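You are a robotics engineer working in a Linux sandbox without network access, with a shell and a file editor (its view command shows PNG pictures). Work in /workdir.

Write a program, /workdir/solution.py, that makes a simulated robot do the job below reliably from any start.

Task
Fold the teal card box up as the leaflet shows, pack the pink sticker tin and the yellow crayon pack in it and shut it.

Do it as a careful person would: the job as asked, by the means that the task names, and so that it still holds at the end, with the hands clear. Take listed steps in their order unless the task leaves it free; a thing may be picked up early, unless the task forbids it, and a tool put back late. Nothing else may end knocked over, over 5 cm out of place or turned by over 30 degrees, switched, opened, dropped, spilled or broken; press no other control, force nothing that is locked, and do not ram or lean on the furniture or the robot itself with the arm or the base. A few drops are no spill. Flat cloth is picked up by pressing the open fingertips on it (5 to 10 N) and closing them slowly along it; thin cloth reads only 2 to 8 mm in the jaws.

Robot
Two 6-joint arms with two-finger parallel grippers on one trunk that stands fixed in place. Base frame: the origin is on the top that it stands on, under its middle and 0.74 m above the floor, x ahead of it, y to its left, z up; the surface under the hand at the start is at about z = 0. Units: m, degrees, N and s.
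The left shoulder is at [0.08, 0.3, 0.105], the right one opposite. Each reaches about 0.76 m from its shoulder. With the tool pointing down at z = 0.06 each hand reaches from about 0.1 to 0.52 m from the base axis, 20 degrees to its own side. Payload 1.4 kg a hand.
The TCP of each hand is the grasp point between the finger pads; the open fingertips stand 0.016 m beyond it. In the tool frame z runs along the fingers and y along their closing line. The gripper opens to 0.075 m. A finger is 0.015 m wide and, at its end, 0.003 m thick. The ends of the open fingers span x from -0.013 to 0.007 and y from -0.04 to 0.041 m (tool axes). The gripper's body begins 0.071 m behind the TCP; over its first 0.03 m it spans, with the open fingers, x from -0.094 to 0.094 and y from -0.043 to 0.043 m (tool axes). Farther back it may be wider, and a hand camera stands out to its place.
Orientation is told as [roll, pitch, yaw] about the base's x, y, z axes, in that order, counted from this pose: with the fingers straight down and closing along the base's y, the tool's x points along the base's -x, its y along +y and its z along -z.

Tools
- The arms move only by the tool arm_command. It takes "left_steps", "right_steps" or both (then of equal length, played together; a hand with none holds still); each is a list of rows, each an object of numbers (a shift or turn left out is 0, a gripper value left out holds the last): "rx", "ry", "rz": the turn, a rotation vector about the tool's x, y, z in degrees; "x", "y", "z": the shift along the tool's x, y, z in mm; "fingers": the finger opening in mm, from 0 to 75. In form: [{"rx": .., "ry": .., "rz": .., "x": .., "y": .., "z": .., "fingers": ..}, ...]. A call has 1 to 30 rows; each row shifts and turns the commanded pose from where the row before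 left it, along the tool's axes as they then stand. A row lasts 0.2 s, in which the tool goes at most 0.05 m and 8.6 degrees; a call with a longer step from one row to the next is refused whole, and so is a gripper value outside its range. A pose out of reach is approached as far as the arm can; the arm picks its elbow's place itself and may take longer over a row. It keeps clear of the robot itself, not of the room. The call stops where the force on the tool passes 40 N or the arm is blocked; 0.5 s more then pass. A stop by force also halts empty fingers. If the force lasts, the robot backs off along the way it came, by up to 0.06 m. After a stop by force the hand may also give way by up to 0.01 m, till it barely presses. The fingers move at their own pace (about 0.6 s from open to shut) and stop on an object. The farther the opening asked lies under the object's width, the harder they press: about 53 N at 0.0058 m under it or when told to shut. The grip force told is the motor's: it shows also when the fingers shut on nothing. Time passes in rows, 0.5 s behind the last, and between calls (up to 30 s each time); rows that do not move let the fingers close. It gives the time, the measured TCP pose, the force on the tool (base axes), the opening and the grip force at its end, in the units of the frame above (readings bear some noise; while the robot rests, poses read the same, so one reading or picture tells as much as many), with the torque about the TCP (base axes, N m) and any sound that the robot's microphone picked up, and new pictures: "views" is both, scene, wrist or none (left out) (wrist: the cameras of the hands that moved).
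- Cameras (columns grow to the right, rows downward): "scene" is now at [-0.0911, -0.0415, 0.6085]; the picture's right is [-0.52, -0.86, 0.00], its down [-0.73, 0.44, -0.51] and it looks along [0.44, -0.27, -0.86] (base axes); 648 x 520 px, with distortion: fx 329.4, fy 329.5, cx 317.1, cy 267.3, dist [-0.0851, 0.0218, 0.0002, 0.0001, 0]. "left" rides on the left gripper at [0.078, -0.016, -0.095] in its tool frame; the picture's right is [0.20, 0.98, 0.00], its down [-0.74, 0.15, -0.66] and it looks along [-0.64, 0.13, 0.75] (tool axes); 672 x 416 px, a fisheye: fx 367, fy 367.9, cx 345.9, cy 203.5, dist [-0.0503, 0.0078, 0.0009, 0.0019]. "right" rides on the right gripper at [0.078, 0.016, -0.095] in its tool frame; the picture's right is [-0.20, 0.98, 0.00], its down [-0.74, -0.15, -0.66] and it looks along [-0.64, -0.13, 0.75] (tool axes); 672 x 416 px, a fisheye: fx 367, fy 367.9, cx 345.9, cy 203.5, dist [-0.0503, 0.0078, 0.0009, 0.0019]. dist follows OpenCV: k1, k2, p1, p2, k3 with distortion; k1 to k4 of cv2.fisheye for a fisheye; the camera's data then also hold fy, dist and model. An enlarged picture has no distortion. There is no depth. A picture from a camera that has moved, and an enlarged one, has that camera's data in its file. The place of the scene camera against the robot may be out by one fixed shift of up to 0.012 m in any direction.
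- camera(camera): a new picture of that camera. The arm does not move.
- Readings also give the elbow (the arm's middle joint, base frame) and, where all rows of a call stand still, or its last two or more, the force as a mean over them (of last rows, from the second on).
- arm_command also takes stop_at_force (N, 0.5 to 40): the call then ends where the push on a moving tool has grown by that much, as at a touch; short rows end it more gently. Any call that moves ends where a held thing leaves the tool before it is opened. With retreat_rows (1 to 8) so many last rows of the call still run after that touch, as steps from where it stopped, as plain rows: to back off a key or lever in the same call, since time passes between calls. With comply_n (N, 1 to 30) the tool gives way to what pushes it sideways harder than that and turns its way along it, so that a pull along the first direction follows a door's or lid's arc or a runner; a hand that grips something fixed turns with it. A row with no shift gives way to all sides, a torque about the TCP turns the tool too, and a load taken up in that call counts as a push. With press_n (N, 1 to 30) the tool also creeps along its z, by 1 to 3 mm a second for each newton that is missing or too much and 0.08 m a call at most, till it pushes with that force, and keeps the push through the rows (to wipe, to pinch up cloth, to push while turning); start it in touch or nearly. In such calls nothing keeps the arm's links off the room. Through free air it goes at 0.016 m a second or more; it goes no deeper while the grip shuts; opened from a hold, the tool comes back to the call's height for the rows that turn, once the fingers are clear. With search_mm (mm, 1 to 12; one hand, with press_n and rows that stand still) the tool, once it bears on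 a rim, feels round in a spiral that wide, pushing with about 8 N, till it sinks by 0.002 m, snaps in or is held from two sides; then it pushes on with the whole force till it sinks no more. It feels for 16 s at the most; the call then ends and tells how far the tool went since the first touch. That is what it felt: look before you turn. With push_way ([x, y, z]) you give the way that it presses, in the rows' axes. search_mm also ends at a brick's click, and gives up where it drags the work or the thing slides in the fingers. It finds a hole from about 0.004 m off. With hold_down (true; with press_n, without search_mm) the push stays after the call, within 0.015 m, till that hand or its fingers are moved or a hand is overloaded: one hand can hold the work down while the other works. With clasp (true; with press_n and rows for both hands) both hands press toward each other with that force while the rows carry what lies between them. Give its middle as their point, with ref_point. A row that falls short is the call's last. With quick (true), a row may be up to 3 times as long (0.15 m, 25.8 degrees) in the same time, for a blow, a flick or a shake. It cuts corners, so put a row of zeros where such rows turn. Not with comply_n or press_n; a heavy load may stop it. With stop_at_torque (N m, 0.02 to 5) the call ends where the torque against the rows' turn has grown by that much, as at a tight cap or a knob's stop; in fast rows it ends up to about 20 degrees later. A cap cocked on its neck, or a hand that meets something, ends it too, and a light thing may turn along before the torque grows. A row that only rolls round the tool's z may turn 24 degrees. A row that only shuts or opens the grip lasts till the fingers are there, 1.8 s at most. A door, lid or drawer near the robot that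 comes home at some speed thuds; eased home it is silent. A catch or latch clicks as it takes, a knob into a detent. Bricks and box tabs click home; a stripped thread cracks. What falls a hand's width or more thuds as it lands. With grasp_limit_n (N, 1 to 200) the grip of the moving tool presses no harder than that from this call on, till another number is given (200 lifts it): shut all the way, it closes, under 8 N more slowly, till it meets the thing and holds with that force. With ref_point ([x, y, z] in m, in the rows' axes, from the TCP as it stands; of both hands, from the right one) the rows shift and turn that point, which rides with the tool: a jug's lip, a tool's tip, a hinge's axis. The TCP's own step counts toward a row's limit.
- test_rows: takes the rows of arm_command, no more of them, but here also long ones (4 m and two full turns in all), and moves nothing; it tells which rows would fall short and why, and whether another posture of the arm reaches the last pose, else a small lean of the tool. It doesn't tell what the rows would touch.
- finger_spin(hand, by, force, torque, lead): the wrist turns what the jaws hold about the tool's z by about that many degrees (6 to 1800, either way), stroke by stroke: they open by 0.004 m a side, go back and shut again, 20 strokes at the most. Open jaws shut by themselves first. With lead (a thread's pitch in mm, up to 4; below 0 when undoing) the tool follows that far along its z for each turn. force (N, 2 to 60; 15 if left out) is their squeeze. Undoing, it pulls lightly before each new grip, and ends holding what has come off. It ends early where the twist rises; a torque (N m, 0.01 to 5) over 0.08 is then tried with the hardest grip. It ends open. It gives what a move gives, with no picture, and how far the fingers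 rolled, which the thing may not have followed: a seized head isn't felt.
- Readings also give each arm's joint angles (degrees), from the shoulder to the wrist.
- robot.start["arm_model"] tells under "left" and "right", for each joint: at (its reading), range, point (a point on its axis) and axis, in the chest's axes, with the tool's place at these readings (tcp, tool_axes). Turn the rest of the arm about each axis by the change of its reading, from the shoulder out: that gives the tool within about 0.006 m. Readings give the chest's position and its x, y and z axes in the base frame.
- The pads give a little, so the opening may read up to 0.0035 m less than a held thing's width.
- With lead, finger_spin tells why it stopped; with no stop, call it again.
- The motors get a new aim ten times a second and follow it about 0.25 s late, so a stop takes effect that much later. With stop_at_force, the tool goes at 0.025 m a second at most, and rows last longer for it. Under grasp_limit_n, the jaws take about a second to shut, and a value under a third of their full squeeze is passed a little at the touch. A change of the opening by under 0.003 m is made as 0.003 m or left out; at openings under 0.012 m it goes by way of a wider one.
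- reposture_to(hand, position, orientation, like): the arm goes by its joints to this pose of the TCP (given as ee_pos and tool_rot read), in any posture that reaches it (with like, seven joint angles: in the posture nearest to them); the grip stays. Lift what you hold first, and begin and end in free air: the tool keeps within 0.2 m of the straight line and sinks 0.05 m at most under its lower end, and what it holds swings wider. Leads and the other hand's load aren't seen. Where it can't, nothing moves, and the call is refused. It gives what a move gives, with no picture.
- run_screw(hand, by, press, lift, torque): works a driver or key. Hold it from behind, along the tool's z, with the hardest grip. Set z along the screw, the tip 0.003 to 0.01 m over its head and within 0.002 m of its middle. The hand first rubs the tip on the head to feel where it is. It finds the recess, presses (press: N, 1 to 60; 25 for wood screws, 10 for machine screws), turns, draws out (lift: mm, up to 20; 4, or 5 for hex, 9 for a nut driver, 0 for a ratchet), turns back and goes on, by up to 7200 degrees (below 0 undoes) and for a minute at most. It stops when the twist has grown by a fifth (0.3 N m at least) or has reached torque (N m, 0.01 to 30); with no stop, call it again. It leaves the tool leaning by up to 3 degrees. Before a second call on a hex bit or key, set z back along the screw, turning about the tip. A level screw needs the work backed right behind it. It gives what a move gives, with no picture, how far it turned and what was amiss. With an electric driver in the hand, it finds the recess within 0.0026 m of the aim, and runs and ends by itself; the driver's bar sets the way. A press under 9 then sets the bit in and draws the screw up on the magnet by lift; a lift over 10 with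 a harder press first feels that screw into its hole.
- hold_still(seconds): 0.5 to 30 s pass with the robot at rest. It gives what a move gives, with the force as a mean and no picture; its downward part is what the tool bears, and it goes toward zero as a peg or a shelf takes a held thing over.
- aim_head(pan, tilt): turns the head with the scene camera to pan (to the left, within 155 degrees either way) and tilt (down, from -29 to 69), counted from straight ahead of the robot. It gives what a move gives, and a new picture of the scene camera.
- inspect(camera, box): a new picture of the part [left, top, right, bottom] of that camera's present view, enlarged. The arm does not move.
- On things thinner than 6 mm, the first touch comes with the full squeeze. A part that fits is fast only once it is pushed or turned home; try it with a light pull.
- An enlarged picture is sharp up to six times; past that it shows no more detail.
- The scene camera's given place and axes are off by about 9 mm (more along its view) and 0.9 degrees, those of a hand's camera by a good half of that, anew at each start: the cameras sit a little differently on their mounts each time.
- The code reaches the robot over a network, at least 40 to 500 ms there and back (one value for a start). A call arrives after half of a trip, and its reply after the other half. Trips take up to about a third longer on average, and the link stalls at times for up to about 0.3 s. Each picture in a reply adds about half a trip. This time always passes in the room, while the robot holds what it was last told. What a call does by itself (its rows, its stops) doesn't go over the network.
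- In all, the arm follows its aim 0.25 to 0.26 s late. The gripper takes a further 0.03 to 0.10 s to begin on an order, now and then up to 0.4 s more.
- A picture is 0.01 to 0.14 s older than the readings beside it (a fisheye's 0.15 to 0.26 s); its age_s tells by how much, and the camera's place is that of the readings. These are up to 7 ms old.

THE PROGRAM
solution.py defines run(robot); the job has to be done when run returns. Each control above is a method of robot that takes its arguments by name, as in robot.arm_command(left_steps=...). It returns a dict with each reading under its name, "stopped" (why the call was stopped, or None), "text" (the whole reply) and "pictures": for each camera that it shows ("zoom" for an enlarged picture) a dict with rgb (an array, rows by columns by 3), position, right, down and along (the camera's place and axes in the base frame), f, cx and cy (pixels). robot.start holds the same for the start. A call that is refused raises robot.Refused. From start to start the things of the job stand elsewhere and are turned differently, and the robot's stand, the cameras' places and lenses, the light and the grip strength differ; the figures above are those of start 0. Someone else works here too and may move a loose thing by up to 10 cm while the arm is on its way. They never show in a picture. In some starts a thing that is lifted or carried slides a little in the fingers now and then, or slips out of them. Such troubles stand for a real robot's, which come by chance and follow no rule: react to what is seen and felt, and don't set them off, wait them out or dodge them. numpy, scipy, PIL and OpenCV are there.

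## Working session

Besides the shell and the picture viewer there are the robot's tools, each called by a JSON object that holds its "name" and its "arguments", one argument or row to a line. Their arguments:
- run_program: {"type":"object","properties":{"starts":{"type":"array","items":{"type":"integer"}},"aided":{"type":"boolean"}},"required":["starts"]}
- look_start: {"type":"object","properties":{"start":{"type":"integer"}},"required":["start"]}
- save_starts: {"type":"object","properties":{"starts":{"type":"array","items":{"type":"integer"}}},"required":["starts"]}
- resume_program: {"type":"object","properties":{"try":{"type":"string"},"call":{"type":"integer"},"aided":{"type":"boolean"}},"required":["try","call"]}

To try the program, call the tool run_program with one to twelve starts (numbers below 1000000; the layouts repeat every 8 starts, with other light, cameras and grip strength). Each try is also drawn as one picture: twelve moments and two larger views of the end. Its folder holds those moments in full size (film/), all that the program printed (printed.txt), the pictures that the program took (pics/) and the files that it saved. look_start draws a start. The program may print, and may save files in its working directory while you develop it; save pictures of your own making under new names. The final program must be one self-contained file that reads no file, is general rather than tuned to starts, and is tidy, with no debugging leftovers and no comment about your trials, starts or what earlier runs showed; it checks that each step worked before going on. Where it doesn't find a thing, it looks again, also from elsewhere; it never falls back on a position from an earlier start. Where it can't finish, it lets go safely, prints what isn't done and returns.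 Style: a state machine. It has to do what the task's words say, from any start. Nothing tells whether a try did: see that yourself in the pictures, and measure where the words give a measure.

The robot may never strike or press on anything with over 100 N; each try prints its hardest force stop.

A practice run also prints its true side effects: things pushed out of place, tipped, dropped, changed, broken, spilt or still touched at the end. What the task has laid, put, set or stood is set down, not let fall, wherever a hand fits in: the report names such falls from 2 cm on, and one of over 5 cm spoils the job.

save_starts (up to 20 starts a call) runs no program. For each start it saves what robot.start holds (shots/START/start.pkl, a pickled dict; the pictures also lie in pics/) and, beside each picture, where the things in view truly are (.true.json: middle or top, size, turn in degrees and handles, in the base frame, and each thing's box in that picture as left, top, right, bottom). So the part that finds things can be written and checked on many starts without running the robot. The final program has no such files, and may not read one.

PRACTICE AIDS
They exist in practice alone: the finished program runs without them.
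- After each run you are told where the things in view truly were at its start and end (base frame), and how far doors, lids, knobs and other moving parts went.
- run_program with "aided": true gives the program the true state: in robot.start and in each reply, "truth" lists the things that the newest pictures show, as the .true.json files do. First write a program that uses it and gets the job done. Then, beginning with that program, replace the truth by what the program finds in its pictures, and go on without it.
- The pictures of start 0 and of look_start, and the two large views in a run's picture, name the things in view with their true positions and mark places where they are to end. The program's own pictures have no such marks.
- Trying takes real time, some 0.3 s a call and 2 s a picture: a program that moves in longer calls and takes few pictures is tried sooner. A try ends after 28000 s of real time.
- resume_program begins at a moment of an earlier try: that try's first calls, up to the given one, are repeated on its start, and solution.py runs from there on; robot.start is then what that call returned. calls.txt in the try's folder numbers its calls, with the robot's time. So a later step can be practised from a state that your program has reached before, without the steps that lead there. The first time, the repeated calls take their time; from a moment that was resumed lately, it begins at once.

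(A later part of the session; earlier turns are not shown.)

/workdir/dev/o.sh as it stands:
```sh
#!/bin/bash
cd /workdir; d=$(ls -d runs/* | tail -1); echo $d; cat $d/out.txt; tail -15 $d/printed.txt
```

{"name": "resume_program", "arguments": {
  "try": "031_start6",
  "call": 292,
  "aided": true
}}

```text
start 6: the program ran to its end; ended at 644 s after 27 calls; force stops 1, the hardest at 44 N; side effects: mail box is still touched; mail box inner is still touched; picture: runs/032_start6/film.png
truly, at the start (base frame, m): teal card box middle [0.214, -0.122, 0.002], turned 1.0 degrees; pink sticker tin middle [0.169, -0.439, 0.009], turned 30.0 degrees; teal card box inside top [0.214, -0.12, 0.003], turned 1.0 degrees; yellow crayon pack middle [0.328, -0.404, 0.008], turned 32.0 degrees; teal card box right lid wing middle [0.321, 0.099, 0.002], turned to 0.0 degrees (shut 90.0, open 0.0); teal card box lid flap middle [0.211, 0.196, 0.002], turned to 0.0 degrees (shut 90.0, open 0.0); teal card box lid middle [0.212, 0.095, 0.002], turned to 0.0 degrees (shut 90.0, open 0.0); teal card box right back ear middle [0.334, -0.013, 0.002], turned to 0.0 degrees (shut 90.0, open 0.0); card box leaflet middle [0.515, -0.027, 0.133], turned -98.0 degrees; teal card box left lid wing middle [0.102, 0.097, 0.002], turned to 0.0 degrees (shut 90.0, open 0.0); teal card box back wall middle [0.213, -0.011, 0.002], turned to -0.0 degrees (shut 90.0, open 0.0); teal card box inner wall middle [0.216, -0.297, 0.002], turned to -0.0 degrees (shut 90.0, open 0.0); teal card box wall top middle [0.216, -0.265, 0.002], turned to -0.0 degrees (shut 90.0, open 0.0); teal card box left front ear middle [0.095, -0.231, 0.002], turned to -0.0 degrees (shut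 90.0, open 0.0); teal card box right side middle [0.335, -0.12, 0.002], turned to -0.0 degrees (shut 90.0, open 0.0); teal card box front wall middle [0.215, -0.232, 0.002], turned to -0.0 degrees (shut 90.0, open 0.0)
truly, at the end (base frame, m): teal card box middle [0.283, 0.081, 0.002], turned -7.0 degrees; pink sticker tin middle [0.169, -0.439, 0.009], turned 30.0 degrees; yellow crayon pack middle [0.328, -0.404, 0.008], turned 32.0 degrees; teal card box wall top middle [0.274, 0.005, 0.062], turned to 28.6 degrees (shut 90.0, open 0.0); teal card box inner wall middle [0.278, 0.035, 0.063], turned to 63.2 degrees (shut 90.0, open 0.0); teal card box front wall middle [0.274, 0.002, 0.031], turned to 93.0 degrees (shut 90.0, open 0.0); teal card box back wall middle [0.296, 0.191, 0.002], turned to 0.1 degrees (shut 90.0, open 0.0); teal card box right back ear middle [0.36, 0.154, 0.035], turned to 84.0 degrees (shut 90.0, open 0.0); teal card box left back ear middle [0.226, 0.171, 0.035], turned to 81.6 degrees (shut 90.0, open 0.0); teal card box right front ear middle [0.343, 0.004, 0.035], turned to 107.4 degrees (shut 90.0, open 0.0); teal card box right side middle [0.379, 0.07, 0.03], turned to 80.4 degrees (shut 90.0, open 0.0); teal card box left side middle [0.188, 0.093, 0.03], turned to 80.6 degrees (shut 90.0, open 0.0); teal card box lid middle [0.309, 0.296, 0.002], turned to -0.1 degrees (shut 90.0, open 0.0); teal card box right lid wing middle [0.418, 0.287, 0.002], turned to 0.3 degrees (shut 90.0, open 0.0); teal card box left lid wing middle [0.2, 0.312, 0.002], turned to 0.2 degrees (shut 90.0, open 0.0); card box leaflet middle [0.515, -0.027, 0.133], turned -98.0 degrees
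truly, parts that move: teal card box right lid wing turns from 90 (shut) to 0 (open) degrees: 0 at the start, 0 to 0.3 on the way, 0.3 at the end; teal card box lid flap turns from 90 (shut) to 0 (open) degrees: 0 at the start, 0 to 0 on the way, 0 at the end; teal card box lid turns from 90 (shut) to 0 (open) degrees: 0 at the start, -0.1 to 0.1 on the way, -0.1 at the end; teal card box right back ear turns from 90 (shut) to 0 (open) degrees: 0 at the start, 0 to 84 on the way, 84 at the end; teal card box left lid wing turns from 90 (shut) to 0 (open) degrees: 0 at the start, 0 to 0.2 on the way, 0.2 at the end; teal card box back wall turns from 90 (shut) to 0 (open) degrees: -0 at the start, -0.1 to 0.1 on the way, 0.1 at the end; teal card box inner wall turns from 90 (shut) to 0 (open) degrees: -0 at the start, -0 to 63.2 on the way, 63.2 at the end; teal card box wall top turns from 90 (shut) to 0 (open) degrees: -0 at the start, -1.7 to 36.8 on the way, 28.6 at the end
```

```bash
cd /workdir; dev/o.sh
```

```text
runs/032_start6
SET l tip [-80.5 317.4 239.1] lag [0. 0. 0.] F [ 0.3  0.2 -0.8] gap 0.0 box 282 80 -7 0 lbe=82 rbe=84 ls=82 iw=12 rs=78 fw=48
-- RollInnerWall 15.0 right (-20, -12, -1) [-0. 55.  3.] call 1
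hold l tip [-0.8 55.8  2.7] lag [-0.8  0.8  0. ] F [-1.9  1.2 19.2] gap 0.0 box 282 80 -7 0 rfe=82 lfe=82
  .0 r tip [ -20.7 -184.9   87.9] lag [-0.7 -0.3 -0.8] F [-0.1 -0.8 -0.9] gap 49.6 box 282 80 -7 0 rfe=82 lfe=82
  .2 r tip [ -19.8 -176.2   90. ] lag [ 0.2 -1.8 -1.3] F [-1.2 -3.1 -1.6] gap 59.5 box 282 80 -7 0 fw=52 rfe=82 lfe=82
  .4 r tip [ -19.  -165.1   93.9] lag [ 1.  -0.9 -0.2] F [ 0.7 -2.4  0.4] gap 69.4 box 282 80 -7 0 fw=59 rfe=82 lfe=83
  .6 r tip [ -18.7 -154.9   96.6] lag [ 1.3 -1.   0.6] F [ 0.4 -1.7  0. ] gap 74.5 box 282 80 -7 0 iw=14 fw=65 rfe=83 lfe=84
  .8 r tip [ -19.8 -145.8   96. ] lag [ 0.2 -2.1 -1. ] F [-1.  -2.4  0.3] gap 74.5 box 282 80 -7 0 iw=14 fw=70 rfe=84 lfe=85
  .10 r tip [ -19.5 -135.8   97.3] lag [ 0.5 -2.3 -0.9] F [ 0.8 -2.1 -0.7] gap 74.5 box 282 80 -7 0 iw=14 fw=75 rfe=85 lfe=86
  .12 r tip [ -19.7 -126.1   98.3] lag [ 0.3 -2.9 -0.9] F [ 0.8 -2.2 -0.4] gap 74.5 box 282 80 -7 0 iw=14 wt=3 fw=80 rfe=87 lfe=87
  .14 r tip [ -19.6 -115.8   94.6] lag [ 0.4 -2.4 -0.3] F [ 0.4 -2.7  0.2] gap 74.5 box 282 80 -7 0 iw=15 wt=4 fw=85 rfe=88 lfe=89
  .16 r tip [ -18.9 -106.5   89. ] lag [ 1.1 -2.9 -1.6] F [-0.8 -2.8  0.4] gap 74.5 box 282 80 -7 0 iw=16 wt=4 fw=90 rfe=91 lfe=91
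  .18 r tip [-18.6 -99.1  82.8] lag [ 1.4 -2.6 -0.3] F [-0.5 -3.6  1.2] gap 74.5 box 282 80 -7 0 iw=22 wt=10 fw=91 rfe=95 lfe=97
  .20 r tip [-18.4 -89.8  76.7] lag [ 1.6 -0.2  0.9] F [ 0.  -3.3  3.8] gap 74.5 box 282 80 -7 0 ls=80 iw=29 wt=16 fw=94 rfe=106 lfe=111
  .22 r tip [-17.9 -83.8  69.4] lag [2.1 2.  3.2] F [-0.5 -2.6  3.4] gap 74.5 box 282 80 -7 0 ls=80 iw=30 wt=28 fw=94 rfe=106 lfe=112
  .24 r tip [-17.7 -80.3  62.2] lag [2.3 1.7 5.5] F [-1.8 -3.6  7.4] gap 74.5 box 282 80 -7 0 ls=80 iw=32 wt=37 fw=94 rfe=106 lfe=113
  .26 r tip [-17.4 -73.1  60.6] lag [ 2.6 -0.1  5.7] F [-4.  -7.5  9.2] gap 59.8 box 282 80 -7 0 ls=80 iw=43 wt=35 fw=94 rfe=107 lfe=113
  .28 r tip [-17.1 -66.3  59.8] lag [ 2.9 -2.3  6.6] F [-6.2 -9.7 17.2] gap 45.6 box 282 80 -7 0 ls=80 iw=51 wt=32 fw=94 rfe=107 lfe=112
  .30 r tip [-16.6 -65.9  55.4] lag [ 3.4 -1.4 10.3] F [-8.6 -8.8 20.4] gap 42.5 box 282 80 -7 0 ls=80 iw=57 wt=30 fw=93 rfe=107 lfe=111
  .32 r tip [-16.3 -66.8  52.7] lag [ 3.6  0.5 15.9] F [-12.6 -11.7  30.2] gap 38.1 box 282 81 -7 0 iw=60 wt=30 rs=80 fw=93 rfe=108 lfe=110
Traceback (most recent call last):
  File "solution.py", line 920, in run
    try: main(begin(robot))
         ~~~~^^^^^^^^^^^^^^
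  File "solution.py", line 957, in main
    SLOW[0]=2; front(b,2)
               ~~~~~^^^^^
  File "solution.py", line 941, in front
    b.perform(RollInnerWall(b.box,BASE_SPOTS),b.box.changed(folds={'front wall':90,'wall top':90,'inner wall':90}))
    ~~~~~~~~~^^^^^^^^^^^^^^^^^^^^^^^^^^^^^^^^^^^^^^^^^^^^^^^^^^^^^^^^^^^^^^^^^^^^^^^^^^^^^^^^^^^^^^^^^^^^^^^^^^^^^^
  File "solution.py", line 809, in perform
    stroke.do(self, arm, settings, hold)
    ~~~~~~~~~^^^^^^^^^^^^^^^^^^^^^^^^^^^
  File "solution.py", line 680, in do
    arm.play(poses, gaps)
    ~~~~~~~~^^^^^^^^^^^^^
  File "solution.py", line 948, in play
    _play(s,poses[i:i+n],gaps if np.ndim(gaps)==0 else gaps[i:i+n],**k); show(s,'  .%d'%i)
    ~~~~~^^^^^^^^^^^^^^^^^^^^^^^^^^^^^^^^^^^^^^^^^^^^^^^^^^^^^^^^^^^^^^
  File "solution.py", line 405, in play
    raise Hitch(f"{self.hand} arm: {trouble}")
<run_path>.Hitch: right arm: stopped in row 2 (right hand): the force on the tool passed its limit at 44 N (the readings are from after the stop); the commanded pose is now the measured one
```

```bash
cd /workdir; ls; ls src dev; wc -l src/*.py dev/*.py; cat dev/m.sh dev/o.sh
```

```text
__pycache__
dev
pics
runs
shots
solution.py
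src
start0
dev:
cam.py
e1.py
e10.py
e11.py
e2.py
e3.py
e4.py
e5.py
e6.py
e7.py
e8.py
e9.py
kin.py
kin2.py
lib0.py
lib1.py
lib2.py
m.sh
mk.sh
mont.py
o.sh
p1.py
p2.py
t1.py
t2.py
t3.py
t4.py
truth.py
vis0.py

src:
a_geom.py
b_rig.py
d_plan.py
e_strokes.py
f_job.py
  344 src/a_geom.py
  121 src/b_rig.py
   85 src/d_plan.py
  223 src/e_strokes.py
   97 src/f_job.py
   29 dev/cam.py
   22 dev/e1.py
    6 dev/e10.py
   36 dev/e11.py
   25 dev/e2.py
   23 dev/e3.py
   20 dev/e4.py
   15 dev/e5.py
   24 dev/e6.py
   25 dev/e7.py
    4 dev/e8.py
   17 dev/e9.py
   37 dev/kin.py
   30 dev/kin2.py
   76 dev/lib0.py
   72 dev/lib1.py
   89 dev/lib2.py
   15 dev/mont.py
   70 dev/p1.py
   40 dev/p2.py
    8 dev/t1.py
   20 dev/t2.py
   74 dev/t3.py
   13 dev/t4.py
   85 dev/truth.py
   47 dev/vis0.py
 1792 total
#!/bin/bash
cd /workdir; cat src/a_geom.py src/b_rig.py src/d_plan.py src/e_strokes.py src/f_job.py dev/truth.py "$@" > solution.py; python3 -m py_compile solution.py
#!/bin/bash
cd /workdir; d=$(ls -d runs/* | tail -1); echo $d; cat $d/out.txt; tail -15 $d/printed.txt
```

```bash
cd /workdir; cat src/a_geom.py src/b_rig.py
```

```text
import itertools
import math

import cv2
import numpy as np
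from scipy.spatial.transform import Rotation

HANDS = ("left", "right")
OTHER = {"left": "right", "right": "left"}


# ---------------------------------------------------------------- frames (4 x 4, mm, degrees)

def shift(x=0.0, y=0.0, z=0.0):
    frame = np.eye(4)
    frame[:3, 3] = x, y, z
    return frame


def spin(axis, angle):
    i, j = {"x": (1, 2), "y": (2, 0), "z": (0, 1)}[axis]
    c, s = math.cos(math.radians(angle)), math.sin(math.radians(angle))
    frame = np.eye(4)
    frame[i, i], frame[i, j], frame[j, i], frame[j, j] = c, -s, s, c
    return frame


def twist(vector):
    """Frame from a rotation vector and a shift."""
    frame = shift(*vector[3:6])
    frame[:3, :3] = cv2.Rodrigues(np.radians(vector[:3]))[0]
    return frame


def untwist(frame):
    return np.r_[Rotation.from_matrix(frame[:3, :3]).as_rotvec(degrees=True), frame[:3, 3]]


def inverse(frame):
    out = np.eye(4)
    out[:3, :3] = frame[:3, :3].T
    out[:3, 3] = -out[:3, :3] @ frame[:3, 3]
    return out


def carry(frame, points):
    return np.asarray(points, float) @ frame[:3, :3].T + frame[:3, 3]


def planar(x, y, yaw):
    return shift(x, y) @ spin("z", yaw)


def unplanar(frame):
    return np.array([frame[0, 3], frame[1, 3], math.degrees(math.atan2(frame[1, 0], frame[0, 0]))])


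def between(a, b, step, turn):
    """Poses from a (left out) to b, at most step mm and turn degrees apart."""
    change = untwist(inverse(a) @ b)
    count = math.ceil(max(np.linalg.norm(change[3:]) / step, np.linalg.norm(change[:3]) / turn, 0.5) - 1e-6)
    return [a @ twist(change * (i + 1) / count) for i in range(count)]


def unit(vector):
    return vector / (np.linalg.norm(vector, axis=-1, keepdims=True) + 1e-12)


def dot(a, b):
    return (a * b).sum(-1)


def cross(a, b):
    return a[..., [1, 2, 0]] * b[..., [2, 0, 1]] - a[..., [2, 0, 1]] * b[..., [1, 2, 0]]


# ---------------------------------------------------------------- the arms

FOOT = {"left": np.array([60.0, 300.0, 0.0]), "right": np.array([60.0, -300.0, 0.0])}
SHOULDER_OUT, SHOULDER_UP = 20.0, 105.0
UPPER_ARM, FOREARM, WRIST_LINK, ELBOW_BEND = 264.0, 252.2, 73.9, math.radians(13.76)
WRIST_IN_TOOL = np.array([-44.1, 0.0, -166.5])
JOINT_RANGE = np.array([[-148, 148], [-88, 118], [29, 175], [-88, 88], [-88, 88], [-118, 118]], float)
UP = np.array([0.0, 0.0, 1.0])
DOWN = np.diag([-1.0, 1.0, -1.0, 1.0])
TIP = 16.0
WIDE = 75.0


def arm_plane(azimuth):
    c, s = np.cos(azimuth), np.sin(azimuth)
    return np.stack([c, s, 0 * c], -1), np.stack([-s, c, 0 * c], -1)


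def joints_for(hand, pose):
    """Joint angles for one tool pose or a stack of them."""
    x, z = pose[..., :3, 0], pose[..., :3, 2]
    wrist = pose[..., :3, 3] + pose[..., :3, :3] @ WRIST_IN_TOOL - FOOT[hand]
    azimuth = np.arctan2(wrist[..., 1], wrist[..., 0])
    out, side = arm_plane(azimuth)
    pitch = np.arctan2(dot(z, out), z[..., 2]) % (2 * np.pi)
    normal = out * np.cos(pitch)[..., None] - UP * np.sin(pitch)[..., None]
    reach = dot(wrist, out) - SHOULDER_OUT - WRIST_LINK * np.sin(pitch)
    height = wrist[..., 2] - SHOULDER_UP - WRIST_LINK * np.cos(pitch)
    elbow = np.arccos(np.clip((reach ** 2 + height ** 2 - UPPER_ARM ** 2 - FOREARM ** 2) / (2 * UPPER_ARM * FOREARM), -1, 1))
    shoulder = np.arctan2(reach, height) - np.arctan2(FOREARM * np.sin(elbow), UPPER_ARM + FOREARM * np.cos(elbow))
    return np.degrees(np.stack([azimuth, shoulder, elbow + ELBOW_BEND, pitch - shoulder - elbow - ELBOW_BEND,
                                np.arcsin(np.clip(dot(z, side), -1, 1)),
                                np.arctan2(dot(x, cross(z, normal)), dot(x, normal))], -1))


def chain(hand, joints):
    """Tool pose, and for upper arm, forearm and wrist link the root, the direction and the inward normal."""
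    q = np.radians(joints)[..., None]
    out, side = arm_plane(q[..., 0, 0])
    q2, q3, q4, q5, q6 = (q[..., i, :] for i in range(1, 6))
    root, links = FOOT[hand] + out * SHOULDER_OUT + UP * SHOULDER_UP, []
    for length, angle in (UPPER_ARM, q2), (FOREARM, q2 + q3 - ELBOW_BEND), (WRIST_LINK, q2 + q3 + q4):
        along, normal = out * np.sin(angle) + UP * np.cos(angle), out * np.cos(angle) - UP * np.sin(angle)
        links.append(np.stack([root, along, normal], -2))
        root = root + length * along
    z = along * np.cos(q5) + side * np.sin(q5)
    x = normal * np.cos(q6) + cross(z, normal) * np.sin(q6)
    pose = np.zeros(z.shape[:-1] + (4, 4))
    pose[..., :3, :3] = np.stack([x, cross(z, x), z], -1)
    pose[..., :3, 3] = root - pose[..., :3, :3] @ WRIST_IN_TOOL
    pose[..., 3, 3] = 1.0
    return pose, links


def pose_at(hand, joints):
    return chain(hand, joints)[0]


def joint_room(joints):
    return np.minimum(joints - JOINT_RANGE[:, 0], JOINT_RANGE[:, 1] - joints).min(-1)


# Balls that cover the robot, the radius last: x, y from the pad, z for a finger; x, y, z for the left hand; along and inward for a link.
FINGER_BALLS = np.array([[0, 2, 11, 5], [-2, 3, 2, 7], [-6, 4, -9, 9], [-18, 5, -14, 8], [-6, 8, -27, 12], [-30, 8, -30, 12],
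                         [-8, 13, -48, 15], [-35, 13, -50, 15], [-60, 13, -54, 13]], float)
HAND_BALLS = np.array([[x, y, -78, 17] for x in (-80, -44, -8) for y in (-30, 0, 30)]
                      + [[-44, 0, -105, 32], [-44, 0, -135, 32], [15, -5, -95, 12], [48, -10, -100, 12], [85, -17, -104, 22]], float)
LINK_BALLS = [np.array([[0, 0, 42], [55, 0, 42], [110, 0, 38], [165, 0, 38], [215, 0, 40], [264, 0, 48]], float),
              np.array([[40, -45, 40], [95, -40, 36], [150, -30, 34], [200, -18, 34], [252, 0, 38]], float),
              np.array([[37, -25, 36], [74, 0, 36], [74, -45, 34]], float)]
FINGER_COUNT = 2 * len(FINGER_BALLS)
HAND_COUNT = FINGER_COUNT + len(HAND_BALLS)
BALL_RADII = np.concatenate([FINGER_BALLS[:, 3], FINGER_BALLS[:, 3], HAND_BALLS[:, 3], *(link[:, 2] for link in LINK_BALLS)])


def hand_balls(poses, gap, camera_side):
    finger = FINGER_BALLS[:, :3] + [0, gap / 2, 0]
    local = np.vstack([finger, finger * [1, -1, 1], HAND_BALLS[:, :3] * np.where(HAND_BALLS[:, :1] > 0, [1, camera_side, 1], 1)])
    return local @ poses[..., :3, :3].swapaxes(-1, -2) + poses[..., None, :3, 3]


def balls(hand, joints, gap):
    """Centres of the balls that cover an arm, for a stack of joint angles."""
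    pose, links = chain(hand, joints)
    return np.concatenate([hand_balls(pose, gap, 1 if hand == "left" else -1)]
                          + [link[:, :1] + cover[:, :2] @ link[:, 1:] for link, cover in zip(links, LINK_BALLS)], 1)


def fingertip(frame, flip, offset=0.0):
    """Tool pose with the fingers along the frame's -z, closing along its y, their middle offset along y from its origin."""
    return frame @ shift(0, offset, TIP) @ spin("z", 0 if flip > 0 else 180) @ DOWN


# ---------------------------------------------------------------- the box

# Each panel has a frame on its crease: x along the crease, y out over the panel, z off its inner face.
# name: (parent, crease middle x, y, direction, outline)
def mirrored(half):
    return half + [(-x, y) for x, y in half[::-1]]


def ear(way):
    return [(way * x, y) for x, y in [(-26.2, 0), (-26.2, 60.8), (16.2, 60.8), (26.1, 40.6), (26.1, 0)]]


def wing(way):
    return [(way * x, y) for x, y in [(-70.2, 0), (-68, 9.2), (-61.2, 19.2), (-49.9, 28.9), (-34.2, 38.9), (-14.9, 48.8),
                                      (50.8, 48.8), (70.3, 0)]]


SIDE = mirrored([(79.5, 0), (79.5, 56.7)])
PANELS = {
    "base": (None, 0, 0, 0, mirrored([(91.5, -81.5), (91.5, 81.5)])),
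    "right side": ("base", 91.5, 0, -90, SIDE),
    "left side": ("base", -91.5, 0, 90, SIDE),
    "right front ear": ("right side", 78.2, 28.7, -90, ear(-1)),
    "right back ear": ("right side", -78.2, 28.7, 90, ear(1)),
    "left front ear": ("left side", -78.2, 28.7, 90, ear(1)),
    "left back ear": ("left side", 78.2, 28.7, -90, ear(-1)),
    "front wall": ("base", 0, -81.4, 180, mirrored([(92, 0), (92, 58)])),
    "wall top": ("front wall", 0, 58, 0, mirrored([(87.7, 0), (87.7, 6.8)])),
    "inner wall": ("wall top", 0, 6.8, 0, mirrored([(87.5, 0), (85, 57.8), (67.2, 57.8), (65.6, 60.8), (34.2, 60.8), (32.2, 57.8)])),
    "back wall": ("base", 0, 81.6, 0, mirrored([(90.5, 0), (90.5, 58.2)])),
    "lid": ("back wall", 0, 58.2, 0, mirrored([(87, 0), (87, 153.2)])),
    "right lid wing": ("lid", 87, 77, -90, wing(-1)),
    "left lid wing": ("lid", -87, 77, 90, wing(1)),
    "lid flap": ("lid", 0, 153.2, 0, mirrored([(81.5, 0), (70, 50.7)])),
}
CARD = 3.0
CREASE = {name: shift(x, y) @ spin("z", way) for name, (_, x, y, way, _) in PANELS.items()}
OUTLINE = {name: np.array(panel[4], float) for name, panel in PANELS.items()}
DEPTH = {name: outline[:, 1].max() for name, outline in OUTLINE.items()}


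class Box:
    """Where the box lies and how far each crease is folded."""

    def __init__(self, place, folds=None):
        self.place = place
        self.folds = dict.fromkeys(PANELS, 0.0) | (folds or {})

    def changed(self, place=None, folds=None):
        return Box(self.place if place is None else place, self.folds | (folds or {}))

    def frames(self):
        frames = {None: self.place @ shift(z=CARD / 2)}
        for name, panel in PANELS.items():
            frames[name] = frames[panel[0]] @ CREASE[name] @ spin("x", self.folds[name])
        del frames[None]
        return frames

    def crease(self, name):
        """The panel's frame as it would be with its own crease flat."""
        return self.frames()[name] @ spin("x", -self.folds[name])

    def corners(self):
        return {name: carry(frame, np.c_[OUTLINE[name], np.zeros(len(OUTLINE[name]))]) for name, frame in self.frames().items()}

    def blocks(self, skip=()):
        """The panels that stand up from the table, as (frame, half sizes)."""
        out, corners = [], self.corners()
        for name, frame in self.frames().items():
            if name not in skip and corners[name][:, 2].max() > 6:
                low, high = OUTLINE[name].min(0), OUTLINE[name].max(0)
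                out.append((frame @ shift(*(low + high) / 2), np.r_[(high - low) / 2, CARD / 2]))
        return out


# ---------------------------------------------------------------- keeping clear

MAST_ROOM, MAST_LEAN = 42.0, 0.1
FOOT_PLATE = np.array([48.0, 112.0, 48.0])
IS_LINK = np.arange(len(BALL_RADII)) >= HAND_COUNT
GUARDED_RADII = BALL_RADII + np.r_[np.zeros(len(BALL_RADII) - 2), 4, 9]
ARM_ROOM = (GUARDED_RADII[:, None] + GUARDED_RADII + np.where(IS_LINK[:, None] | IS_LINK, 20.0, 6.0)).astype(np.float32)


def arms_apart(mine, theirs):
    """Least distance between each of a stack of one arm's covers and one cover of the other arm."""
    square = dot(mine, mine)[..., None] + dot(theirs, theirs)[:, None] - 2 * mine @ theirs.transpose(0, 2, 1)
    return (np.sqrt(np.maximum(square, 0)) - ARM_ROOM).min((1, 2, 3))


class Room:
    """What an arm keeps clear of: blocks (frame, half sizes), the table, the robot's body and the other arm."""

    def __init__(self, blocks, offsets, other=None):
        self.blocks, self.offsets, self.other = blocks, offsets, other
        self.frames = np.array([inverse(frame)[:3] for frame, _ in blocks]).reshape(-1, 3, 4)
        self.halves = np.array([half for _, half in blocks]).reshape(-1, 3)

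    def including(self, blocks, other=None):
        return Room(self.blocks + blocks, self.offsets, other)

    def distance(self, points):
        if not len(self.frames):
            return np.full(points.shape[:-1], np.inf)
        local = (points @ self.frames[:, :, :3].reshape(-1, 3).T).reshape(*points.shape[:-1], -1, 3) + self.frames[:, :, 3]
        outside = np.abs(local) - self.halves
        return (np.linalg.norm(np.maximum(outside, 0), axis=-1) + np.minimum(outside.max(-1), 0)).min(-1)

    def covers(self, hand, joints, gap):
        """For each row of joint angles, the arm's balls as they lie and as the robot, which guards itself, reads them."""
        joints = np.atleast_2d(joints)
        return np.stack([balls(hand, joints, gap), balls(hand, joints - self.offsets[hand], gap)], 1)

    def joint_room(self, hand, joints):
        return np.minimum(joint_room(joints) + 1, joint_room(joints - self.offsets[hand]))

    def clearance(self, hand, joints, gap, touching=False):
        """Least distance for each row of joint angles; with touching, the fingers may meet the table."""
        covers = self.covers(hand, joints, gap)
        true, read = covers[:, 0], covers[:, 1]
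        height = true[..., 2] + np.where(np.arange(len(BALL_RADII)) < FINGER_COUNT, 100.0 * touching, 0.0)
        mast = np.hypot(read[..., 0] + MAST_LEAN * read[..., 2], read[..., 1]) - MAST_ROOM
        distance = np.minimum(np.minimum(height, mast), self.distance(true))
        grip = read[:, :HAND_COUNT]
        own = np.linalg.norm(grip[:, :, None] - read[:, None, HAND_COUNT:HAND_COUNT + 5], axis=-1).min(-1) - 66
        foot = np.linalg.norm(np.maximum(np.abs(grip - FOOT[hand]) - FOOT_PLATE, 0), axis=-1)
        distance[:, :HAND_COUNT] = np.minimum(distance[:, :HAND_COUNT], np.minimum(own, foot))
        least = np.minimum((distance - BALL_RADII).min(1), 4 * self.joint_room(hand, joints))
        return least if self.other is None else np.minimum(least, arms_apart(covers, self.other))


def joint_line(a, b, step=2.5):
    return np.linspace(a, b, int(np.abs((b - a) * [1.3, 1.3, 1, 0.7, 0.7, 0.5]).max() / step) + 2)


def find_way(room, hand, start, goal, gap, want=14.0):
    """Joint angles that lead from start to goal clear of the room, or None."""
    ends = np.array([start, goal])
    at_ends = np.minimum(room.clearance(hand, ends, gap) - 1.5, want)

    def free(a, b):
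        line = joint_line(a, b)
        away = np.abs(line[:, None] - ends).max(-1)
        return (room.clearance(hand, line, gap) >= np.minimum(want, (at_ends + 0.8 * np.maximum(away - 2, 0)).min(1))).all()

    def shortened(way):
        out, i = [way[0]], 0
        while i < len(way) - 1:
            i = next((j for j in range(len(way) - 1, i + 1, -1) if free(way[i], way[j])), i + 1)
            out.append(way[i])
        return out

    if free(start, goal):
        return [start, goal]
    for rise in (40, 80, 140):
        lifted = np.clip(joints_for(hand, shift(z=rise) @ pose_at(hand, ends)), JOINT_RANGE[:, 0] + 7, JOINT_RANGE[:, 1] - 7)
        way = [start, *lifted, goal]
        if all(free(a, b) for a, b in zip(way, way[1:])):
            return shortened(way)
    chance = np.random.default_rng(0)
    trees = [[[start]], [[goal]]]
    low = np.maximum(ends.min(0) - [35, 45, 45, 60, 50, 40], JOINT_RANGE[:, 0] + 4)
    high = np.minimum(ends.max(0) + [35, 15, 30, 30, 50, 40], JOINT_RANGE[:, 1] - 4)
    for turn in range(1500):
        mine, theirs = trees[turn % 2], trees[1 - turn % 2]
        target = chance.uniform(low, high)
        branch = min(mine, key=lambda way: np.linalg.norm(way[-1] - target))
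        target = branch[-1] + unit(target - branch[-1]) * chance.uniform(8, 45)
        if free(branch[-1], target):
            mine.append(branch + [target])
            nearest = min(theirs, key=lambda way: np.linalg.norm(way[-1] - target))
            if free(target, nearest[-1]):
                way = mine[-1] + nearest[::-1]
                return shortened(way if turn % 2 == 0 else way[::-1])
    return None


# ---------------------------------------------------------------- driving the arms

class Hitch(Exception):
    """A step did not go as planned."""


ROW_KEYS = ("rx", "ry", "rz", "x", "y", "z")
PARKED = {"left": np.array([30.0, -30, 100, 75, 0, 0]), "right": np.array([-30.0, -30, 100, 75, 0, 0])}


class Arm:
    """One arm. Poses are true ones: the offsets found for its joints stand between them and the readings."""

    def __init__(self, rig, hand):
        self.rig, self.hand = rig, hand
        self.offsets = rig.offsets[hand]
        self.command = self.reading()
        self.command_known = False

    def other(self):
        return self.rig.arms[OTHER[self.hand]]

    def reading(self):
        reply = self.rig.reply
        pose = shift(*np.array(reply[self.hand + "_ee_pos"]) * 1000)
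        pose[:3, :3] = Rotation.from_euler("xyz", reply[self.hand + "_tool_rot"], degrees=True).as_matrix() @ DOWN[:3, :3]
        return pose

    def joints(self):
        return joints_for(self.hand, self.reading()) + self.offsets

    def pose(self):
        return pose_at(self.hand, self.joints())

    def aim(self):
        return pose_at(self.hand, joints_for(self.hand, self.command) + self.offsets)

    def gap(self):
        return self.rig.reply[self.hand + "_finger_gap"] * 1000

    def play(self, poses, gaps=None, push=-UP, **options):
        """Go through the poses, a row for each."""
        gaps = [gaps] * len(poses) if np.ndim(gaps) == 0 else gaps
        rows, last = [], self.command
        for pose, gap in zip(pose_at(self.hand, joints_for(self.hand, np.array(poses)) - self.offsets), gaps):
            for step in between(last, pose, 48, 8.4):
                row = dict(zip(ROW_KEYS, map(float, untwist(inverse(last) @ step))))
                rows.append((row if gap is None else row | {"fingers": float(np.clip(gap, 0, WIDE))}, step))
                last = step
        for first in range(0, len(rows), 30):
            batch = rows[first:first + 30]
            if "press_n" in options:
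                options["push_way"] = [float(v) for v in push @ self.command[:3, :3]]
            reply = self.rig.ask("arm_command", **{self.hand + "_steps": [row for row, _ in batch]}, **options)
            self.command = batch[-1][1].copy()
            trouble = reply["stopped"] or next((value for key, value in reply.items() if "out of reach" in key), None)
            if trouble:
                self.command, self.command_known = self.reading(), False
                raise Hitch(f"{self.hand} arm: {trouble}")
            if "press_n" in options:
                self.command[:3, 3] += push * ((self.reading() - self.command)[:3, 3] @ push)
                self.command_known = False

    def move(self, poses, gap=None, step=20.0, turn=5.0, **options):
        """Go through the poses along straight lines."""
        starts = [self.aim(), *poses]
        self.play([pose for a, b in zip(starts, poses) for pose in between(a, b, step, turn)], gap, **options)

    def stay(self, rows, gap=None, **options):
        self.play([self.aim()] * rows, gap, **options)

    def rise(self, height, gap=None, step=12.0):
        self.move([shift(z=height) @ self.aim()], gap, step)

    def resync(self):
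        """Pressing moves the commanded pose by an untold amount; in free air, set it anew."""
        if self.command_known:
            return
        pose = self.reading()
        turn = Rotation.from_matrix(pose[:3, :3] @ DOWN[:3, :3]).as_euler("xyz", degrees=True)
        try:
            self.rig.ask("reposture_to", hand=self.hand, position=[float(v) for v in pose[:3, 3] / 1000],
                         orientation=[float(v) for v in turn], like=self.rig.reply[self.hand + "_joint angles"])
            self.command, self.command_known = pose, True
        except Hitch as hitch:
            P(hitch)
            self.command[2, 3] = pose[2, 3]

    def travel(self, goal, room, gap=None, **options):
        """Go to a pose or to joint angles by a way that is clear."""
        self.resync()
        goal = joints_for(self.hand, goal) if goal.ndim == 2 else goal
        start = joints_for(self.hand, self.aim())
        if np.abs(goal - start).max() < 1.5 and gap is None:
            return
        other = self.other()
        room = room.including([], room.covers(other.hand, other.joints(), other.gap())[0])
        way = find_way(room, self.hand, start, goal, max(self.gap(), gap or 0))
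        if way is None:
            raise Hitch(f"no clear way for the {self.hand} arm")
        self.play(pose_at(self.hand, np.vstack([joint_line(a, b, 5.0)[1:] for a, b in zip(way, way[1:])])), gap, **options)


class Rig:
    """The robot, its newest readings and its two arms."""

    def __init__(self, robot):
        self.robot, self.reply = robot, robot.start
        self.offsets = {hand: np.zeros(6) for hand in HANDS}
        self.arms = {hand: Arm(self, hand) for hand in HANDS}

    def ask(self, control, **arguments):
        try:
            reply = getattr(self.robot, control)(**arguments)
        except self.robot.Refused as refusal:
            raise Hitch(f"{control} refused: {refusal}") from refusal
        if "left_ee_pos" in reply:
            self.reply = reply
        return reply
```

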